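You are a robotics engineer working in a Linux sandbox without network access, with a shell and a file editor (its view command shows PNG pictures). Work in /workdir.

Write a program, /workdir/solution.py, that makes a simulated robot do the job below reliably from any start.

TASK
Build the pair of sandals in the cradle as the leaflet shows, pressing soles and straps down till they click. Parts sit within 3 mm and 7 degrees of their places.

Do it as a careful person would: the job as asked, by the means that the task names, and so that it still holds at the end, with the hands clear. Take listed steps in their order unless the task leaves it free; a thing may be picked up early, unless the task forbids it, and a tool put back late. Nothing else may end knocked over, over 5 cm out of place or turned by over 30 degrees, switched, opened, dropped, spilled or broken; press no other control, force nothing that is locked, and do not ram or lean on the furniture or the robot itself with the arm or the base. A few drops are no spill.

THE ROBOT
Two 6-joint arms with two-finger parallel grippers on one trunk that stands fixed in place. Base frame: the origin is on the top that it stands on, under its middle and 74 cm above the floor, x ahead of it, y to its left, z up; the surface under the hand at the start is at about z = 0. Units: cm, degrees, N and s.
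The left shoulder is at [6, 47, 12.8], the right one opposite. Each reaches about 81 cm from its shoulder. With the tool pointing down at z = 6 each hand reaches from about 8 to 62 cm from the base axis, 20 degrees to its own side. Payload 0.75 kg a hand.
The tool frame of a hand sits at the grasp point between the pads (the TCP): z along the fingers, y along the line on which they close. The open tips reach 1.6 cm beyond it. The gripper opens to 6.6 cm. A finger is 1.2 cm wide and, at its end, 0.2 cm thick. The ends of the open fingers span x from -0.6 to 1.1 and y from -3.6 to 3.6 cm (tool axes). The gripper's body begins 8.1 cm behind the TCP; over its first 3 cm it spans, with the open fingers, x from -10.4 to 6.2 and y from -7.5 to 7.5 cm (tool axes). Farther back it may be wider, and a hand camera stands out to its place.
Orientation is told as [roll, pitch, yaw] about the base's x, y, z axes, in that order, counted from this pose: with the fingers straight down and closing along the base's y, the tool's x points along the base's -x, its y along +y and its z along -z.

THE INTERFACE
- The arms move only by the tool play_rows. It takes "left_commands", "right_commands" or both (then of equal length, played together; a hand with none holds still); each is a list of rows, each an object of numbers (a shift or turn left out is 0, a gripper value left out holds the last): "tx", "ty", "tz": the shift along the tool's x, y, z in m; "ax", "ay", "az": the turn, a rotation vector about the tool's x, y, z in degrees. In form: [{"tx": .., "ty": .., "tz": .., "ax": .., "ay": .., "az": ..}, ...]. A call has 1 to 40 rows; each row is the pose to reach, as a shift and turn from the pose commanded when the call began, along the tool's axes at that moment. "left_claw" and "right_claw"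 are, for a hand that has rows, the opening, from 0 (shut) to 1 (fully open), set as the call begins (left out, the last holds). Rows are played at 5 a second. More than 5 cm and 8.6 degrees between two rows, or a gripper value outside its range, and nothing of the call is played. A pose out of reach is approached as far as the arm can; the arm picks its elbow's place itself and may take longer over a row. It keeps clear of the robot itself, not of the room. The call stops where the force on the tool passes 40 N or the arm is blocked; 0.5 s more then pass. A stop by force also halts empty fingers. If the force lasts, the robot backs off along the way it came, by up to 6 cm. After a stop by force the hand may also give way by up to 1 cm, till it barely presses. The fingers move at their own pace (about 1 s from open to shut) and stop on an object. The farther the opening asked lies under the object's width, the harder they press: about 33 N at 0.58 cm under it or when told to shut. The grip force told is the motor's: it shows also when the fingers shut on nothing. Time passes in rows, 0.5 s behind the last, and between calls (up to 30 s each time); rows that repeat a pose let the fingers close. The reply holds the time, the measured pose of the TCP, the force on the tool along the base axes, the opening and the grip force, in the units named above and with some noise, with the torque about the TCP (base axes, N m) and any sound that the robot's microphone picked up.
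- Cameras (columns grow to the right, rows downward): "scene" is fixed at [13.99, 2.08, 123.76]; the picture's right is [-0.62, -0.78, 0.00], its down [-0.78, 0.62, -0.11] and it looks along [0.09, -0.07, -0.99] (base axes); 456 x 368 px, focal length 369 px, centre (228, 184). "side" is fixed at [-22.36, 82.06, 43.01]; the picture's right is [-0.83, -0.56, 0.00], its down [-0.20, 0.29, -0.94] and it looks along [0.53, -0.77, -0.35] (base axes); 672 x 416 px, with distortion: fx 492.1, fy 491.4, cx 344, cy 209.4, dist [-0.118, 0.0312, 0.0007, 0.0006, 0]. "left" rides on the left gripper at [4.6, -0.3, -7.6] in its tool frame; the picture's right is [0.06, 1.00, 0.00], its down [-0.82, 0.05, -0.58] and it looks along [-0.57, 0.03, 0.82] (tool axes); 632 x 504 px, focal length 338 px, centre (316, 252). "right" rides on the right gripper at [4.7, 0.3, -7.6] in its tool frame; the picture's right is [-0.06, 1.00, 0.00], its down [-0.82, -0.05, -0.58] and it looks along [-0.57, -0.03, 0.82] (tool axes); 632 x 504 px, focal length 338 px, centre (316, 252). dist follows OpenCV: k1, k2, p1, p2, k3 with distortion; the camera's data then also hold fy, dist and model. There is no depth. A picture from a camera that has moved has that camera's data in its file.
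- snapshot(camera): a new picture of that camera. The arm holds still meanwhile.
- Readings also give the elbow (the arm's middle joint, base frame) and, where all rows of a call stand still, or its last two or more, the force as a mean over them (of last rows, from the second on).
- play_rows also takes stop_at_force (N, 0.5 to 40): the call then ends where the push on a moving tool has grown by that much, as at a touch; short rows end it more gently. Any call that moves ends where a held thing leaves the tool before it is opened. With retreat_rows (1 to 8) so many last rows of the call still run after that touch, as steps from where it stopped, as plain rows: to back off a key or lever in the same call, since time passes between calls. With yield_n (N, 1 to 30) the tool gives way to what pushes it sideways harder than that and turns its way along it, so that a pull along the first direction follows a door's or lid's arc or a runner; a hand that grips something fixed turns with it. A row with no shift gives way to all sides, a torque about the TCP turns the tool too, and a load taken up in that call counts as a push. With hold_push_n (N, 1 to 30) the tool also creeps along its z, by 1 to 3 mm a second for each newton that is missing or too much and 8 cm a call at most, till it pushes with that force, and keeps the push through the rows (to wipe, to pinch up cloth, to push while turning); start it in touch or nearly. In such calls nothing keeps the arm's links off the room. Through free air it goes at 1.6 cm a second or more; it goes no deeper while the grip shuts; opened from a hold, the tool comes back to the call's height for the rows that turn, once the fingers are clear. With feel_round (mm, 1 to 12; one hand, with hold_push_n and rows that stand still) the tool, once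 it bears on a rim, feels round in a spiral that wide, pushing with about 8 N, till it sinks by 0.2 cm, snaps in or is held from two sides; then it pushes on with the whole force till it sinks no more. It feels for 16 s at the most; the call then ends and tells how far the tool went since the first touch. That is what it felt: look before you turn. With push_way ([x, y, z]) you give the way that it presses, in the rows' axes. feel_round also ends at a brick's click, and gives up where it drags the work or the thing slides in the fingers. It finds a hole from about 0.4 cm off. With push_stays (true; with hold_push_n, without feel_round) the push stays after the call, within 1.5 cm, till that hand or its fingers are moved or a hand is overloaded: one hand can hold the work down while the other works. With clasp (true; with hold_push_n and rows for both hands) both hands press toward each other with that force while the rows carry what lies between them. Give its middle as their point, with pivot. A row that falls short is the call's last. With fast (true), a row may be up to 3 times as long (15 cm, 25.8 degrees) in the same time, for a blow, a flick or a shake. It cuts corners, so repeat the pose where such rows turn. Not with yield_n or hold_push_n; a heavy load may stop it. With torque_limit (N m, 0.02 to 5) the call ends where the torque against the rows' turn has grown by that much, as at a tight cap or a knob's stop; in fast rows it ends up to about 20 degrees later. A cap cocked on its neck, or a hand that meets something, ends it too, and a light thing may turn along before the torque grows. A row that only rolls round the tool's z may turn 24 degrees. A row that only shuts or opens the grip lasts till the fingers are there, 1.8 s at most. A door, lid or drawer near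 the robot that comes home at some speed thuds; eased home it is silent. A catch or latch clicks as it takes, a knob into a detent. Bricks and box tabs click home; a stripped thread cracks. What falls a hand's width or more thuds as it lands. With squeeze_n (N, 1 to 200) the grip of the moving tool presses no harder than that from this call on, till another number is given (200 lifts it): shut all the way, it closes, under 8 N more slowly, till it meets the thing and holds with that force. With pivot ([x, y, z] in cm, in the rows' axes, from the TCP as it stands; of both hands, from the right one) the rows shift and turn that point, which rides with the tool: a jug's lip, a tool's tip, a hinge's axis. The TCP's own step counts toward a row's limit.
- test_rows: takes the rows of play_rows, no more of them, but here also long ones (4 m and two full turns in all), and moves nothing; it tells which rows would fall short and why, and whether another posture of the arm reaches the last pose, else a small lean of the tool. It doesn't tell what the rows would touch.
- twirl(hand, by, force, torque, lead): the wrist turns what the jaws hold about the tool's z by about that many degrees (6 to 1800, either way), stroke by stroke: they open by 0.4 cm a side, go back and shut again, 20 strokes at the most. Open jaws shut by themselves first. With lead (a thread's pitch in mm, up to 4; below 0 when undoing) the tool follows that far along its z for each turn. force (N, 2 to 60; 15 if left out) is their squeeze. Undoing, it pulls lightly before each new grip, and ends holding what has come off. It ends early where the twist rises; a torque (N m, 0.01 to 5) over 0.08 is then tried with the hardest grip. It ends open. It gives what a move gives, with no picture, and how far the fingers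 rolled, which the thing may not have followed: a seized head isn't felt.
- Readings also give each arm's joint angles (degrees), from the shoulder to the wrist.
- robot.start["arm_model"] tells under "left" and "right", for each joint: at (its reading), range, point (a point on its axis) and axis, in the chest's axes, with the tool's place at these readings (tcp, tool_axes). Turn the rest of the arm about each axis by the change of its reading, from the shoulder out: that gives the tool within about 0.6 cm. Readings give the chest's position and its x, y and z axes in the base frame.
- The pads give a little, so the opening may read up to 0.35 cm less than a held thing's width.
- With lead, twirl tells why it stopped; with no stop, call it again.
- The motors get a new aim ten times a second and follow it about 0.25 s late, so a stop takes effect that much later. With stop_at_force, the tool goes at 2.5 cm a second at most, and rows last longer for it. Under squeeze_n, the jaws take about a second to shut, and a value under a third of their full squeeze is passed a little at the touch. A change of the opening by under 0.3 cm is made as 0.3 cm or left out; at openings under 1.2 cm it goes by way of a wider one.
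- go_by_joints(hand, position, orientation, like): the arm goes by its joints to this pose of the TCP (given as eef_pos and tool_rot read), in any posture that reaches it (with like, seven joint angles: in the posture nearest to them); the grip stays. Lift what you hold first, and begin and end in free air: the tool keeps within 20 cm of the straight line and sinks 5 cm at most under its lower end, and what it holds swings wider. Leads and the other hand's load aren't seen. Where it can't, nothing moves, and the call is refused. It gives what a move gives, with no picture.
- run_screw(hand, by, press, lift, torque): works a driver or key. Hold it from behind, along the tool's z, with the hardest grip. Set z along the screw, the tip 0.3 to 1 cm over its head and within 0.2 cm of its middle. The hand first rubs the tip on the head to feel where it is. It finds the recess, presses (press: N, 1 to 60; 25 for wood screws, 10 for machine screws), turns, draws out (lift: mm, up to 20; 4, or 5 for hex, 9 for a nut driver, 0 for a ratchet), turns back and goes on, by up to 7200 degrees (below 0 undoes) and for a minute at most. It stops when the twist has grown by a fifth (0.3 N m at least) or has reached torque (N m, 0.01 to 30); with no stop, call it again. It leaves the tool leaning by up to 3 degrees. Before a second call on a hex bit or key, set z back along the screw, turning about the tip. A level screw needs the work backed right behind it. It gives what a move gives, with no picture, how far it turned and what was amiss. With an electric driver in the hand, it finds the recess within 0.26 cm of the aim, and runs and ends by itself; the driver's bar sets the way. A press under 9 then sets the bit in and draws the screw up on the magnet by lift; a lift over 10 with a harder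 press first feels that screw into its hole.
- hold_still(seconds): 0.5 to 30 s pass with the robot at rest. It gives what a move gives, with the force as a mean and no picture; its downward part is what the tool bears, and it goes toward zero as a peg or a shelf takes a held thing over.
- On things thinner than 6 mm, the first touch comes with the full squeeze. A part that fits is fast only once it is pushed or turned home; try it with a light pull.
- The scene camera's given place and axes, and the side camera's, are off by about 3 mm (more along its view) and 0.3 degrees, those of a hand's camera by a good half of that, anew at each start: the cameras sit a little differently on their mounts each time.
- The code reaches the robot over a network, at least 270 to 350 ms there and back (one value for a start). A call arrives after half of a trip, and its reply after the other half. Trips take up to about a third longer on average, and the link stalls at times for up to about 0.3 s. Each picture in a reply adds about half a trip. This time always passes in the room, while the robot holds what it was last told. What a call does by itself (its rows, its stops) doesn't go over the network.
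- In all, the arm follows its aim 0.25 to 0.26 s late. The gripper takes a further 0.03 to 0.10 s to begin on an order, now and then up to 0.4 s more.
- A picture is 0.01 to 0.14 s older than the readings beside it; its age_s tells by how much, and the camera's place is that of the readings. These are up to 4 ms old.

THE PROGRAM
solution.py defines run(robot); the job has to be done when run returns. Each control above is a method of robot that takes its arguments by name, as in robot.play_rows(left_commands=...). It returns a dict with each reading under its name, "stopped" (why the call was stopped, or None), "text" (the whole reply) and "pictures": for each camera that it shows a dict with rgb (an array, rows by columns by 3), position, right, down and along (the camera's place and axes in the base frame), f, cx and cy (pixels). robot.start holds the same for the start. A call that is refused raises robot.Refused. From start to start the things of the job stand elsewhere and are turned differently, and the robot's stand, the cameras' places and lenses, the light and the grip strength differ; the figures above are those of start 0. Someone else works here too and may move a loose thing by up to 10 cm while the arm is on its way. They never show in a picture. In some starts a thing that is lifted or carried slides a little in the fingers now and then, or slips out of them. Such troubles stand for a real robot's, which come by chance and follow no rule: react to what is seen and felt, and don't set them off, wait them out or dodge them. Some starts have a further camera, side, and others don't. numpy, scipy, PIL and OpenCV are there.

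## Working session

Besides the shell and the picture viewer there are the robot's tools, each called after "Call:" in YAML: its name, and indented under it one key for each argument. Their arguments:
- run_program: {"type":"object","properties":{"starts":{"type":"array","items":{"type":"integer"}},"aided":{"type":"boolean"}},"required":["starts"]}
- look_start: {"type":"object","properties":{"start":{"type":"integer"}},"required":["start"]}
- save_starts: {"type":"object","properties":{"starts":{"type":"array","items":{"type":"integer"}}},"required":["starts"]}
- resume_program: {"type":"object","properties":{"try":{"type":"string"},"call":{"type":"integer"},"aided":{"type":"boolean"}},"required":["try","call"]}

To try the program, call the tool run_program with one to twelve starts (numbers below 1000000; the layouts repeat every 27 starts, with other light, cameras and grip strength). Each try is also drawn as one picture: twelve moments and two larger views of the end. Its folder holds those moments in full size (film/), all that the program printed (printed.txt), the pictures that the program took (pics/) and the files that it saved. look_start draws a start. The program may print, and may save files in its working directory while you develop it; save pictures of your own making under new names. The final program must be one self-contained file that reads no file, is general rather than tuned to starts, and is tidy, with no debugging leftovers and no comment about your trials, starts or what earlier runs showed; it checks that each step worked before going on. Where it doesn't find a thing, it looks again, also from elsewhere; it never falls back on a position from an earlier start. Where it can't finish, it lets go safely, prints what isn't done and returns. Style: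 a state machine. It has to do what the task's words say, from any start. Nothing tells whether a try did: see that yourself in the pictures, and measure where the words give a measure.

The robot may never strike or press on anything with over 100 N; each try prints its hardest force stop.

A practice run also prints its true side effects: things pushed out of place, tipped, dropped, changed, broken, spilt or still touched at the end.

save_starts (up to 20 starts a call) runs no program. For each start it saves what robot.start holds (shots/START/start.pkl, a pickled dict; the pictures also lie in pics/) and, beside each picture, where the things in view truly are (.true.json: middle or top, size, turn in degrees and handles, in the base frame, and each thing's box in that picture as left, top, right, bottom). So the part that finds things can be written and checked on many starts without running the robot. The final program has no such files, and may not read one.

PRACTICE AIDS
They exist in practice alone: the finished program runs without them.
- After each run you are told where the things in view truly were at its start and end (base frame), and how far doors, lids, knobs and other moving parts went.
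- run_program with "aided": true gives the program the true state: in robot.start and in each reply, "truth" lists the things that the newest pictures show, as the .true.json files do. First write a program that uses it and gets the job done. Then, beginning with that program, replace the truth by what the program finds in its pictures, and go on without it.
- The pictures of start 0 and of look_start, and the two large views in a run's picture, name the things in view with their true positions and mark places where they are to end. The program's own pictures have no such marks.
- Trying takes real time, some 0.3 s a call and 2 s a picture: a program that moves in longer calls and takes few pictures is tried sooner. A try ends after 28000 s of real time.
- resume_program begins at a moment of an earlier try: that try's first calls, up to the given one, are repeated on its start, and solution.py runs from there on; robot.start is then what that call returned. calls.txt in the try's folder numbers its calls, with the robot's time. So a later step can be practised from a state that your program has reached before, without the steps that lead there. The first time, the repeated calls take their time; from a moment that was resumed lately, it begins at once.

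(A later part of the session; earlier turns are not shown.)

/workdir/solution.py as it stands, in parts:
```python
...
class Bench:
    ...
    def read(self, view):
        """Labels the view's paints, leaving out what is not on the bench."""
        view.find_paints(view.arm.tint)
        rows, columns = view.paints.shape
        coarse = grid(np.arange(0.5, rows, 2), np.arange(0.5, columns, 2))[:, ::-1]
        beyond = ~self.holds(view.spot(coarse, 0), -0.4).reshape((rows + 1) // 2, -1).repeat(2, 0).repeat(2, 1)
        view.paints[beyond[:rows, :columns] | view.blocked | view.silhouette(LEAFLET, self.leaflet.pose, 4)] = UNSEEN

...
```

```bash
cd /workdir && sed -n 1,250p src/i_job.py
```

```text
from h_plan import *
# ----------------------------------------------------------- the state machine

MOST_TROUBLES, MOST_MOVES, MOST_ATTEMPTS = 30, 70, 5
# All but the first come of pictures that show too little.
MISHAPS = Trouble, ValueError, IndexError, StopIteration, cv2.error


class Job:
    """Each state does one step and returns the next state."""

    def __init__(self, robot):
        self.link = Link(robot)
        self.arms = [Hand(self.link, "left"), Hand(self.link, "right")]
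        self.arm = None  # the one that is out of its parking place
        self.bench, self.calibrated = None, False
        self.move, self.hold = None, None  # the move under way, and its part's pose in the tool's axes while it is held
        self.views = []  # the looks at a part before it is taken
        self.suspects, self.clues = [], []  # places where something is amiss, and the looks that showed it
        self.seated = None  # the tool's pose with the held part in its place
        self.troubles, self.moves, self.surveys, self.clicks = [], 0, 0, 0
        self.attempts = 0  # to seat the part at hand
        self.doubts, self.presses = 0, 0  # how often it didn't show, and how often it didn't click
        self.replans = 0  # how often a closer look has upset the plan for taking it
        self.tamped = False  # whether it has been tamped since it was let go
        self.unheard = []  # the parts that lie in their places but were not heard to click

    def run(self):
        state = self.set_up
        while state:
            try:
                state = state()
            except MISHAPS as trouble:
                self.troubles.append(str(trouble))
                if state in (self.approach, self.take):
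                    self.bench.fumbles.append(self.pick_pose())
                if len(self.troubles) > MOST_TROUBLES + 3:
                    break
                state = self.recover if len(self.troubles) < MOST_TROUBLES else self.finish
        self.report()

    def report(self):
        built = [(part.kind, part.side) for part in self.bench.built] if self.bench else []
        missing = [f"{name} {kind.name}" for kind in KINDS for side, name in ((1, "left"), (-1, "right"))
                   if (kind, side) not in built]
        missing += [f"the click of a {part.kind.name}" for part in self.unheard]
        if missing:
            print(f"Not done: {', '.join(missing)}. Last trouble: {self.troubles[-1]}.")
        else:
            print("Both sandals are built.")

    # ---- moving about

    @property
    def clicked(self):
        return self.link.clicks > self.clicks

    def cargo(self):
        if self.hold is None:
            return NOTHING
        cloud = self.move.part.shape.cloud
        return put(self.hold, cloud[::len(cloud) // 250 + 1])

    def obstacles(self, arm, floor=0):
        if not self.calibrated:
            return Obstacles(arm, self.bench.room, [], 5, 3)
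        return self.bench.obstacles(arm, floor=floor)

    def travel(self, arm, posture, opening=None, floor=0):
        """Takes an arm round the obstacles to a posture, after parking the other."""
        if self.arm not in (arm, None):
            self.park()
        self.arm = arm
        widest = max(arm.reading("opening"), opening or 0)
        arm.follow(self.obstacles(arm, floor).route(arm.posture, posture, widest, self.cargo()), opening)

    def rise(self, least, floor=0):
        """Lifts the hand straight up till it is clear, as far as the arm reaches."""
        arm = self.arm
        poses = raised(arm.pose, np.arange(1, 11.0))
        postures = arm.solve(poses)
        costs = self.obstacles(arm, floor).crowding(postures, arm.reading("opening"), self.cargo()).clip(0, 9)
        costs += 0.1 * np.arange(10) + 3 * (least - np.arange(1, 11)).clip(0)
        reached = np.cumprod(in_range(postures)) > 0
        if reached.any():
            arm.line(poses[costs[reached].argmin()], 0.8)
        if arm.adrift:
            arm.anchor()

    def park(self):
        self.travel(self.arm, PARK, 6.6)
        self.arm = None

    def look_from(self, arm, postures):
        views = []
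        for posture in tour(arm.posture, postures):
            self.travel(arm, posture, 6.6, 6)
            views.append(arm.look())
        return views

    def look_over(self, spots, height):
        """Views of the spots, each taken by the arm on its side."""
        views = []
        for arm in sorted(self.arms, key=lambda arm: arm is not self.arm):
            own = spots[(spots[:, Y] - self.bench.cradle.middle[Y]) * arm.side > 0]
            views += self.look_from(arm, arm.wide_views(own, self.obstacles(arm, 6), self.bench.leaflet, height))
        return views

    # ---- getting to know the bench

    def set_up(self):
        for arm in self.arms:
            fit = arm.mount(self.link.robot.start["pictures"][arm.hand])
            arm.anchor()
            arm.follow([PARK], 6.6)
            if fit < 0.6:
                arm.mount(self.link.call("snapshot", camera=arm.hand)["pictures"][arm.hand])
        return self.find_cradle

    def find_cradle(self):
        for swing in (0, 25, -15):
            for arm in self.arms:
                arm.follow([PARK + [swing * max(arm.side, 0), -abs(swing), 0, 0, 0, 0]])
            try:
                self.bench = Bench(find_fixtures(View(self.link.call("snapshot", camera="scene")["pictures"]["scene"])))
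                return self.calibrate
            except Trouble as trouble:
                self.troubles.append(str(trouble))
        return self.finish

    def calibrate(self):
        """Looks at the fixtures and over the whole bench, and learns from that where the hands truly are."""
        bench, close, wide, more = self.bench, [], [], len(self.troubles)
        for arm, rack in zip(self.arms, bench.racks):
            obstacles, spots = self.obstacles(arm), bench.spots()
            close += self.look_from(arm, [*arm.close_views(bench.cradle, 6 + more, obstacles),
                                          *arm.close_views(rack, 3 + more, obstacles)])
            views = self.look_over(spots[(spots[:, Y] - bench.cradle.middle[Y]) * arm.side > 0], 24)
            arm.tint = bench_tint(views)
            wide += views
        if not calibrate(self.arms, close, wide, [bench.cradle, *bench.racks]):
            raise Trouble("the hands' pictures of the cradle don't agree")
        self.bench, self.calibrated = Bench([bench.cradle, *bench.racks, bench.leaflet]), True
        self.bench.take_stock(close + wide)
        return self.choose

    def search(self):
        """Looks round the places where something is amiss or, with none, over the whole bench."""
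        spots = self.bench.spots(self.suspects, 14) if self.suspects else self.bench.spots()
        self.surveys += not self.suspects
        views, self.suspects, self.clues = self.clues, [], []
        if self.arm:
            self.rise(2, 6)
        self.bench.take_stock(views + self.look_over(spots, (24, 17, 21)[(self.surveys + len(self.troubles)) % 3]))
        return self.choose

    def choose(self):
        """Picks the next move, in the order of the leaflet."""
        bench, kind = self.bench, self.bench.due
        if kind is None:
            return self.finish
        first = self.arm.side if self.arm else 1
        parts = sorted(bench.of(kind, bench.loose), key=lambda part: bench.side_for(part) != first)
        for part, side in itertools.product(parts, (1, -1)) if not (self.presses or self.tamped) else ():
            if bench.in_place(part, side, 0 if kind.clicks else 0.5) and (side == part.side or not kind.handed):
                self.move = Move(0, self.arm, part, None, part.pose, side, True)
                return self.press if kind.clicks else self.tamp
        self.moves += 1
        self.move = next(filter(None, (next_move(bench, self.arms, part) for part in parts)), None)
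        if self.move and self.moves <= MOST_MOVES:
            return self.approach
        self.troubles.append(f"no hand gets the {kind.name} built in" if parts else f"no loose {kind.name} shows")
        if self.surveys > 3 or self.moves > MOST_MOVES:
            return self.finish
        for part in parts:
            bench.loose.remove(part)
        return self.search

    # ---- taking a part

    def pick_pose(self):
        """The tool's pose for taking the part, whose height is trusted once two views tell it."""
        part = self.move.part
        return (part.pose if len(self.views) > 1 else part.grounded) @ self.move.grasp.pose

    def see_part(self):
        """Looks at the part that is to be taken. Tells whether the planned move still suits it."""
        part, before = self.move.part, self.pick_pose()
        self.views.append(self.arm.look())
        self.bench.read(self.views[-1])
        if not self.bench.confirm(part, self.views, min(0.06 * self.doubts, 0.2)):
            self.doubts, self.clues = self.doubts + 1, self.views[-1:]
            self.lose_track(f"the {part.kind.name} isn't where it was")
        suits = np.all(apart(before, self.pick_pose()) < np.array([0.8, 8]) * max(1, 0.4 + 0.3 * self.replans))
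        self.replans += not suits
        return suits

    def lose_track(self, why):
        part, self.hold = self.move.part, None
        if part in self.bench.loose:
            self.bench.loose.remove(part)
        self.suspects.append(part.middle)
        raise Trouble(why)

    def approach(self):
        arm, opening = self.move.arm, self.move.grasp.opening
        self.views = []
        self.travel(arm, self.obstacles(arm).vantage(self.pick_pose(), opening), opening)
        return self.take if self.see_part() else self.choose

    def take(self):
        arm, grasp = self.arm, self.move.grasp
        room = (grasp.opening - grasp.width) / 2
        for _ in range(2):
            arm.close_in(raised(self.pick_pose(), POISE), PAD, 0.08 + 0.1 * room)
            self.views = self.views[:1]
            if not self.see_part():
                self.rise(2)
                return self.choose
            miss = put(arm.tool(self.views[-1].posture), PAD) - put(self.pick_pose(), PAD)
            if norm(miss[:2]) < 0.25 * room + 0.03:
                break
        arm.sink(miss[Z] - 0.05)
        kind = self.move.part.kind
        if arm.grip(0, kind.squeeze) > grasp.width and kind.soft:  # the fingers lie beside a notch, not in it
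            grasp.width = kind.pinches[0].width
        if not self.fingers_agree():
            self.lose_track(f"the fingers didn't close on the {kind.name}")
        self.bench.loose.remove(self.move.part)
        self.hold = shift(*(put(inv(arm.pose) @ self.pick_pose(), PAD) - PAD) * [1, 0, 1]) @ inv(grasp.closed.pose)
        self.attempts = self.doubts = self.replans = 0
        self.tamped, self.clicks = False, self.link.clicks
        self.rise(3)
        return self.weigh_up

    def fingers_agree(self):
        width = self.move.grasp.width
        return max(0.6 * width - 0.5, 0.1) < self.arm.reading("opening") < width + 0.6

    def see_held(self, view, others=()):
        """Brings the hold up to date. Tells whether the part shows clearly; if it doesn't, the fingers must feel it."""
        part = self.move.part
        hold = fit_held(view, part, self.hold, self.move.grasp.width, others) if self.fingers_agree() else None
        if hold is not None:
            self.hold = hold
        part.pose = self.arm.pose @ self.hold
        if self.arm.reading("opening") <= 0.1:
            self.lose_track(f"the {part.kind.name} isn't in the fingers")
        return hold is not None
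```

```bash
cd /workdir && sed -n 250,470p src/i_job.py
```

```text
    def weigh_up(self):
        """Sees how the part sits in the fingers, and decides where it can go from that hold."""
        move = self.move
        seen = self.see_held(self.arm.look())
        takes = {self.arm: replace(move.grasp, pose=inv(self.hold), cost=0, skew=0)[None]}
        planner = Planner(self.bench, self.arms, move.part, move.side)
        self.attempts += 1
        onward = planner.build_in(takes) if move.builds and seen and self.attempts <= MOST_ATTEMPTS else None
        onward = onward or planner.lay_aside(takes, move.clear_of)
        if onward is None:
            raise Trouble(f"there is no place to put the {move.part.kind.name}")
        self.move = onward
        return self.carry

    def carry(self):
        move, arm = self.move, self.arm
        self.travel(arm, arm.solve(raised(move.target @ inv(self.hold), HOVER)))
        return self.aim if move.builds else self.set_down

    def slid(self):
        """Whether the part sits otherwise in the fingers than the move was planned for."""
        distance, angle = apart(self.move.grasp.pose @ shift(*PAD), inv(self.hold) @ shift(*PAD))
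        return distance > 0.35 or angle > 5

    def let_go(self):
        self.arm.grip(self.move.grasp.release)
        self.hold = None
        self.rise(3)

    def set_down(self):
        move, arm = self.move, self.arm
        self.see_held(arm.look())
        if self.slid():
            return self.weigh_up
        tool = move.target @ inv(self.hold)
        arm.sink(1 + arm.close_in(raised(tool, 1), PAD, 0.3)[Z])
        move.part.pose, move.part.moves = replace(move.part, pose=move.target).settled, move.part.moves + 1
        self.bench.loose.append(move.part)
        arm.relax()
        self.let_go()
        return self.reconsider if self.attempts > MOST_ATTEMPTS else self.choose

    def reconsider(self):
        """Looks for what keeps a part out of its place, and doubts the part under it if no click vouches for that."""
        under = [part for part in self.bench.built if part.side == self.move.side]
        if under and not under[-1].kind.clicks:
            self.bench.built.remove(under[-1])
        self.suspects.append(self.bench.goal(self.move.part.kind, self.move.side)[:3, 3])
        self.troubles.append(f"the {self.move.part.kind.name} doesn't go into its place")
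        return self.search

    # ---- building it in

    def aim(self):
        """Brings the part to just above its place, as the hand's camera sees the two."""
        move, arm, kind = self.move, self.arm, self.move.part.kind
        for attempt in range(4):
            view = arm.look()
            if not self.see_held(view) or self.slid():
                self.rise(1)
                return self.weigh_up
            error = self.bench.register(view, move.side, [move.part, *self.bench.loose_near(move.target)])
            goal = self.bench.goal(kind, move.side)
            turn = min(kind.turns, key=lambda turn: apart(goal @ turn, move.target)[1])
            self.seated = error @ goal @ turn @ inv(self.hold)
            feet = put(self.hold, put(inv(turn), grid([-6, 6] if kind.handed else [0], [0], [0])))
            miss = put(arm.tool(view.posture), feet) - put(self.seated, feet)
            if attempt and norm(miss[:, :2] * [0.7, 1], axis=1).max() < 0.09 + 0.03 * attempt + 0.1 * kind.handed:
                break
            arm.close_in(raised(self.seated, kind.entry + 0.35), feet.mean(0), 0.08 + 0.04 * kind.handed)
        return self.insert

    def proud(self):
        """How far the held part would still be above its place if it hadn't slid in the fingers."""
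        foot = self.hold[:3, 3]
        return (put(self.arm.pose, foot) - put(self.seated, foot))[Z]

    def insert(self):
        """Lowers the part by stages, rubbing it round where it catches on an edge, as a sole always may."""
        kind, height = self.move.part.kind, self.proud()
        radius = kind.rub * min(0.7 + 0.3 * self.attempts, 1.6)
        for lower in kind.stages:
            if kind.handed:
                self.arm.rub(self.seated, radius, kind.entry, lower - 0.1)
            else:
                self.arm.sink(height - lower)
            height = lower
            if self.proud() > max(lower + 0.2, 0.35):
                height = max(self.proud() - 0.45, lower - 0.1)
                self.arm.rub(self.seated, radius, self.proud(), height)
            if self.proud() > lower + 0.5 and not self.clicked:
                self.rise(3)
                return self.weigh_up
        return self.push if kind.paint in STRAP_PAINTS else self.release

    def press_down(self, point, firmly):
        """Pushes till the part clicks, the robot stops, or the hand has gone deeper than the part can."""
        floor = put(self.arm.pose, point)[Z] - 0.9
        try:
            for force, rows in [(8, 3), (8, 3), (12, 3), (26, 3)] if firmly else [(6, 3)] * 8:
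                if self.clicked or put(self.arm.pose, point)[Z] < floor:
                    break
                self.arm.bear_down(point, force, rows)
        except Stopped:
            pass
        self.arm.relax()

    def push(self):
        """Presses a strap home while it is still held."""
        self.arm.grip(0)
        self.press_down(PAD, self.attempts > 2)
        if not self.clicked:
            seen = self.see_held(self.arm.look(), self.bench.built)
            if not (seen and self.bench.in_place(self.move.part, self.move.side, 0.15)):
                self.rise(3)
                return self.weigh_up
        return self.release

    def release(self):
        part = self.move.part
        part.pose = self.bench.goal(part.kind, self.move.side)
        self.bench.loose.append(part)
        self.let_go()
        return self.tick_off if self.clicked else self.inspect

    def inspect(self):
        """Checks by sight that the part lies in its place."""
        part, side, view = self.move.part, self.move.side, self.arm.look()
        view.camera = inv(self.bench.register(view, side, self.bench.loose_near(part.pose))) @ view.camera
        self.bench.read(view)
        part.pose = raised(self.bench.goal(part.kind, side), 0.1 * part.kind.clicks)
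        seen = self.bench.confirm(part, [view], 0.07, (NEAR, FAR))
        if seen and self.bench.in_place(part, side):
            return self.press if part.kind.clicks else self.tick_off
        if not (part.kind.clicks or self.tamped):
            return self.tamp
        if not seen:
            self.lose_track(f"the {part.kind.name} doesn't show in its place")
        self.troubles.append(f"the {part.kind.name} doesn't lie in its place")
        return self.choose

    def touch_down(self, x, y, z):
        """Lowers the shut fingertips to just over a point of the part in its place. Returns the tool's pose."""
        point = self.bench.goal(self.move.part.kind, self.move.side) @ shift(x, y * self.move.side, z + 0.15)
        arm, tool = plan_press(self.bench, self.arms, self.move.part, point, self.arm)
        self.travel(arm, arm.solve(raised(tool, HOVER)), 0)
        arm.sink(0.7 + arm.close_in(raised(tool, 0.7), TIP, 0.15)[Z])
        return tool

    def tamp(self):
        """Rubs a part that has no catch down into its place with the fingertips."""
        self.tamped = True
        tool = self.touch_down(*self.move.part.kind.presses[0])
        self.arm.rub(tool, 0.6, -0.1, -0.6)
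        self.rise(4)
        self.arm.grip(6.6)
        return self.inspect

    def press(self):
        """Presses a part that lies in its place till it clicks."""
        kind = self.move.part.kind
        for firmly, point in itertools.product((False, True), kind.presses):
            if not self.clicked:
                tool = self.touch_down(*point)
                if (put(self.arm.pose, TIP) - put(tool, TIP))[Z] > 0.55:
                    self.presses += 1
                    self.lose_track(f"the {kind.name} stands too high to be pressed home")
                self.press_down(TIP, firmly)
                self.rise(2)
        if not self.clicked:
            self.presses += 1
            if self.presses < 3:
                self.lose_track(f"the {kind.name} doesn't click")
            self.unheard.append(self.move.part)
        return self.tick_off

    def tick_off(self):
        part, side = self.move.part, self.move.side
        self.bench.loose.remove(part)
        part.side, part.pose = side, self.bench.goal(part.kind, side)
        self.bench.built.append(part)
        self.clicks, self.presses, self.tamped = self.link.clicks, 0, False
        return self.choose

    # ---- when something goes wrong, and the end

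    def recover(self):
        """Gets the hand clear, and finds out what became of the part."""
        arm = self.arm
        if self.bench is None:
            return self.set_up
        if arm:
            arm.relax()
            if self.hold is None:
                self.suspects.append(arm.pose[:3, 3])
                arm.grip(min(arm.reading("opening") + 1.5, 6.6))
            self.rise(2)
        if not self.calibrated:
            self.suspects = []
            return self.calibrate
        return self.search if self.hold is None else self.weigh_up

    def finish(self):
        """Lets go of what is still held, near the bench, and parks the arm."""
        if self.hold is not None:
            points = put(self.arm.pose, np.r_[self.cargo(), fingers(FINGERTIP, self.arm.reading("opening"))])
            below = height_map(np.concatenate([thing.cloud for thing in self.bench.things]))[cells_of(points)]
            self.arm.sink((points[:, Z] - below).min())
            self.let_go()
        if self.arm:
            self.park()


def run(robot):
    Job(robot).run()
```

```bash
cd /workdir && cat src/d_arm.py; cat dev/build.py
```

```text
from a_geometry import *
# ---------------------------------------------------------------------- arms

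LOWEST = np.array([-165, -95, 24, -150, 14, -168])
HIGHEST = np.array([165, 66, 168, 150, 121, 168])
SAG = np.array([0, 0.095, 0.115, 0.25, 0, 0])
PLAY = np.array([0.25, 0.15, 0, 0.19, 0.13, 0.3])
PLAY_PER_LOAD = np.array([0, 0.045, 0.076, 0, 0, 0])
GIVE = np.array([0.25, 0.21, 0.24, 0.7, 0.7, 3]) / 100  # degrees per N cm


def to_row(pose):
    return dict(zip(("tx", "ty", "tz", "ax", "ay", "az"), (to_step(pose) / [100, 100, 100, 1, 1, 1]).tolist()))


class Link:
    """The robot, with its last readings and what it has heard."""

    def __init__(self, robot):
        self.robot, self.readings, self.clicks = robot, robot.start, 0

    def call(self, control, **arguments):
        try:
            reply = getattr(self.robot, control)(**arguments)
        except self.robot.Refused as refusal:
            raise Trouble(f"{control} was refused: {refusal}") from None
        if control != "snapshot":
            self.readings = reply
        self.clicks += any(word in str(reply.get("heard")) for word in ("snap", "click"))
        return reply


class Stopped(Trouble):
    """The robot ended a move early."""


class Arm:
    """One arm. A posture is six joint angles as the motors read them."""

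    def __init__(self, link, hand):
        self.link, self.hand = link, hand
        self.side = 1 if hand == "left" else -1
        self.shoulder = np.array([6, 47 * self.side, 12.8])
        self.signs = np.array([-self.side, 1, 1, -self.side, 1, -self.side])
        self.errors = np.zeros(14)
        self.command, self.adrift = None, False  # after a stop, the command is known only roughly

    def reading(self, name):
        return self.link.readings[f"{self.hand}_{name}"]

    def links(self, posture):
        """The frames of the six joints and of the tool, along the last axis but two."""
        q = np.moveaxis(posture, -1, 0)
        steps = (shift(*self.shoulder) @ spin(Z, q[0]), spin(Y, q[1]), shift(6, 0, 30) @ spin(Y, q[2] - 90),
                 shift(30) @ spin(X, q[3]), spin(Y, q[4]), spin(X, q[5]), shift(19.97) @ spin(Y, 90))
        return np.stack(list(itertools.accumulate(steps, np.matmul)), -3)

    def nominal(self, posture):
        return self.links(posture)[..., 6, :, :]

    @staticmethod
    def levers(frames, point):
        """The torque that each joint needs to push up at a point, per newton."""
        axes = np.stack([frames[..., j, :3, k] for j, k in enumerate((Z, Y, Y, X, Y, X))], -2)
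        return np.cross(axes, point[..., None, :] - frames[..., :6, :3, 3])[..., Z]

    def load(self, posture):
        """Roughly the torque of the arm's weight on each joint."""
        frames = self.links(posture)
        weights = ((0.139, frames[..., 2, :3, 3], 2), (0.072, frames[..., 3, :3, 3], 3),
                   (0.12, put(frames[..., 6, :, :], [-1, 0, -12]), 6))
        return sum(mass * self.levers(frames, point) * (np.arange(6) < carriers) for mass, point, carriers in weights)

    def bend(self, posture, errors):
        return errors[:6] + np.r_[0, errors[6], errors[7] - 0.065, 0, 0, 0] * self.load(posture)

    def tool(self, posture, errors=None):
        """Where the tool truly is at this posture."""
        errors = self.errors if errors is None else errors
        return self.nominal(posture + self.bend(posture, errors)) @ to_pose(errors[8:])

    def invert(self, pose):
        """The joint angles for a nominal pose; NaN where it is out of reach."""
        wrist = pose[..., :3, 3] - 19.97 * pose[..., :3, Z] - self.shoulder
        upper, reach = np.hypot(6, 30), norm(wrist, axis=-1)
        reach = np.where((reach > 5) & (reach < upper + 29.9), reach, np.nan)
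        crook = np.degrees(np.arctan2(6, 30))
        base = np.degrees(np.arctan2(wrist[..., Y], wrist[..., X]))
        lift = np.degrees(np.arccos(wrist[..., Z] / reach) - np.arccos((36 + reach ** 2) / (2 * upper * reach))) - crook
        elbow = 180 + crook - np.degrees(np.arccos((1836 - reach ** 2) / (60 * upper)))
        rest = spin(Y, 90 - lift - elbow) @ spin(Z, -base) @ pose @ spin(Y, -90)
        wrist = np.degrees([np.arctan2(rest[..., 1, 0], -rest[..., 2, 0]), np.arccos(np.clip(rest[..., 0, 0], -1, 1)),
                            np.arctan2(rest[..., 0, 1], rest[..., 0, 2])])
        return np.stack([base, lift, elbow, *wrist], -1)

    def solve(self, pose):
        """The posture that truly puts the tool at this pose."""
        posture = self.invert(pose @ inv(to_pose(self.errors[8:])))
        return posture - self.bend(posture, self.errors)

    def told_pose(self):
        roll, pitch, yaw = self.reading("tool_rot")
        return shift(*self.reading("eef_pos")) @ spin(Z, yaw) @ spin(Y, pitch) @ spin(X, roll) @ DOWN

    @property
    def posture(self):
        """The joint readings, sharpened by the finer reading of the tool's pose."""
        q = np.delete(self.reading("joint angles"), 2) * self.signs
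        poses = self.nominal(q + np.r_[np.zeros((1, 6)), 0.1 * np.eye(6)])
        weight = np.array([3, 3, 3, 1, 1, 1])
        back = inv(poses[0])
        slopes = np.array([to_step(back @ pose) * weight / 0.1 for pose in poses[1:]])
        return q + np.linalg.solve(slopes @ slopes.T + np.eye(6), slopes @ (to_step(back @ self.told_pose()) * weight))

    @property
    def pose(self):
        return self.tool(self.posture)

    def lead(self, posture, way):
        """What to command so that soft, sticking joints that move this way arrive at the posture."""
        load = self.load(posture)
        return posture + SAG * load + way * (PLAY + PLAY_PER_LOAD * np.abs(load))

    def anchor(self):
        """Makes the command known, and brings the joints within their ranges. The hand must be in free air."""
        posture = self.posture
        usual = self.invert(self.nominal(posture))
        self.command = self.lead(np.clip(np.where(np.isnan(usual), posture, usual), LOWEST + 1, HIGHEST - 1), 0)
        pose = self.nominal(self.command)
        angles = Rotation.from_matrix((pose @ DOWN)[:3, :3]).as_euler("xyz", degrees=True)
        self.link.call("go_by_joints", hand=self.hand, position=pose[:3, 3].tolist(), orientation=angles.tolist(),
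                       like=np.insert(self.command * self.signs, 2, 0).tolist())
        self.adrift = False

    def play(self, commands, opening=None, **options):
        """Plays commanded postures as rows."""
        rows = [self.command]
        for command in commands:
            poses = self.nominal(np.linspace(rows[-1], command, 7))
            distance, angle = 6 * np.max([apart(*pair) for pair in zip(poses, poses[1:])], 0)
            count = int(max(distance / 4, angle / 6.5, np.abs(command - rows[-1]).max() / 7)) + 1
            rows += list(np.linspace(rows[-1], command, count + 1)[1:])
        if opening is not None:
            options[f"{self.hand}_claw"] = float(np.clip(opening / 6.6, 0, 1))
        for first in range(1, len(rows), 18):
            batch = np.array(rows[first:first + 18])
            options[f"{self.hand}_commands"] = list(map(to_row, inv(self.nominal(self.command)) @ self.nominal(batch)))
            stopped = self.link.call("play_rows", **options)["stopped"]
            self.command = batch[-1]
            if stopped or np.abs(self.posture - self.command).max() > 12:
                self.command, self.adrift = self.posture, True
                raise Stopped(stopped or f"the {self.hand} arm didn't follow")

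    def follow(self, postures, opening=None):
        if np.isnan(postures).any():
            raise Trouble("a pose is out of reach")
        last, commands = self.posture, []
        way = np.sign(self.command - self.lead(last, 0))
        for posture in postures:
            way = np.where(np.abs(posture - last) > 0.02, np.sign(posture - last), way)
            commands.append(self.lead(posture, way))
            last = posture
        self.play(commands, opening)

    def straight(self, start, goal, pace):
        step = to_step(inv(start) @ goal)
        count = int(max(norm(step[:3]) / pace, norm(step[3:]) / 6)) + 1
        return self.solve(np.array([start @ to_pose(step * (k + 1) / count) for k in range(count)]))

    def line(self, goal, pace=1.5, opening=None):
        self.follow(self.straight(self.pose, goal, pace), opening)

    def sink(self, depth, pace=0.3):
        """Lowers the command straight down, leaving each joint's lead as it is."""
        pose, count = self.pose, int(abs(depth) / pace) + 1
        postures = self.solve(raised(pose, -np.linspace(0, depth, count + 1)))
        if np.isnan(postures).any():
            raise Trouble("a pose is out of reach")
        self.play(self.command + np.r_[postures[1:], postures[[-1, -1]]] - postures[0])

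    def close_in(self, goal, point, tolerance):
        """Brings a point of the tool to where it is at goal, from above and with no joint turning back on the way."""
        end = self.solve(goal)
        step = self.solve(raised(goal, 0.5)) - end
        backward = np.array([put(self.tool(end + nudge), point)[X] for nudge in np.eye(6)]) < put(goal, point)[X]
        way = np.where(np.abs(step) > 0.06, np.sign(step), np.where(backward, 1, -1))
        step = way * np.maximum(np.abs(step), 0.3)
        for attempt in range(4):
            self.follow([end + k * step for k in (4, 3, 2)])
            for k in (1, 0):
                move = -way * np.maximum(-way * (end + k * step - self.posture), 0)
                self.play(self.command + np.outer([0.5, 1] if k else [0.5, 1, 1, 1], move))
            miss = put(self.pose, point) - put(goal, point)
            if norm(miss[:2]) < tolerance + 0.025 * attempt:
                break
        return miss

    def rub(self, centre, radius, top, bottom):
        """Circles down from one height over a pose to another, spiralling out and in again."""
        along = np.linspace(0, 1, 18)
        radii, angles = radius * np.interp(along, [0, 0.25, 0.7, 0.95], [0.4, 1, 1, 0]), np.pi * (1 + 5.6 * along)
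        heights = np.interp(along, [0, 0.85], [top, bottom])
        self.follow(self.solve(shift(radii * np.cos(angles), radii * np.sin(angles), heights) @ centre))

    def bear_down(self, point, force, rows):
        """Pushes straight down at a point of the tool with about so many newtons more, as each joint gives."""
        frames = self.links(self.posture)
        change = -force * GIVE * self.levers(frames, put(frames[6], point))
        self.play(self.command + np.outer(np.arange(1, rows + 1) / rows, change))

    def relax(self):
        """Stops pushing, without drawing up."""
        posture, pose = self.posture, self.pose
        if not self.adrift:
            way = np.nan_to_num(np.sign(self.solve(raised(pose, -0.1)) - posture))
            self.play([self.lead(posture, 0.5 * way)] * 2)

    def grip(self, opening, force=200):
        self.play([self.command] * 7, opening, squeeze_n=force)
        return self.reading("opening")
"""python3 dev/build.py [out]: concatenates src/ into one file."""
import glob,re,sys
parts=[re.sub(r'^from [a-i]_\w+ import \*\n','',open(f).read(),flags=re.M).strip('\n') for f in sorted(glob.glob('/workdir/src/[a-i]_*.py'))]
out=sys.argv[1] if len(sys.argv)>1 else '/workdir/solution.py'
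open(out,'w').write('\n\n\n'.join(parts)+'\n'); compile(open(out).read(),out,'exec'); print(out,sum(1 for _ in open(out)),'lines')
```

```bash
cd /workdir && python3 - <<'EOF'
p='src/i_job.py'
s=open(p).read()
def sub(a,b):
    global s
    assert s.count(a)==1,(a,s.count(a))
    s=s.replace(a,b)
sub("""        self.unheard = []  # the parts that lie in their places but were not heard to click
""","""        self.unheard = []  # the parts that lie in their places but were not heard to click
        self.slides = 0  # how often a part was seen to have slid in the fingers
""")
sub("""        missing += [f"the click of a {part.kind.name}" for part in self.unheard]
        if missing:
            print(f"Not done: {', '.join(missing)}. Last trouble: {self.troubles[-1]}.")
        else:
            print("Both sandals are built.")
""","""        missing += [f"the click of a {part.kind.name}" for part in self.unheard]
        print(f"Not done: {', '.join(missing)}." if missing else "Both sandals are built.")
        print(f"Slides in the fingers: {self.slides}. Troubles: {'; '.join(self.troubles) or 'none'}.")
""")
sub("""        return distance > 0.35 or angle > 5

    def let_go""","""        slid = bool(distance > 0.35 or angle > 5)
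        self.slides += slid
        return slid

    def let_go""")
open(p,'w').write(s)
EOF
python3 dev/build.py && diff dev/candidate_031.py solution.py; awk 'length>120' solution.py | wc -l; python3 -c "import solution"; cp solution.py dev/candidate_032.py; md5sum solution.py
```

```text
/workdir/solution.py 2386 lines
1946a1947
>         self.slides = 0  # how often a part was seen to have slid in the fingers
1967,1970c1968,1969
<         if missing:
<             print(f"Not done: {', '.join(missing)}. Last trouble: {self.troubles[-1]}.")
<         else:
<             print("Both sandals are built.")
---
>         print(f"Not done: {', '.join(missing)}." if missing else "Both sandals are built.")
>         print(f"Slides in the fingers: {self.slides}. Troubles: {'; '.join(self.troubles) or 'none'}.")
2193c2192,2194
<         return distance > 0.35 or angle > 5
---
>         slid = bool(distance > 0.35 or angle > 5)
>         self.slides += slid
>         return slid
0
b143556dd37907cb7f7cc231e1270960  solution.py
```

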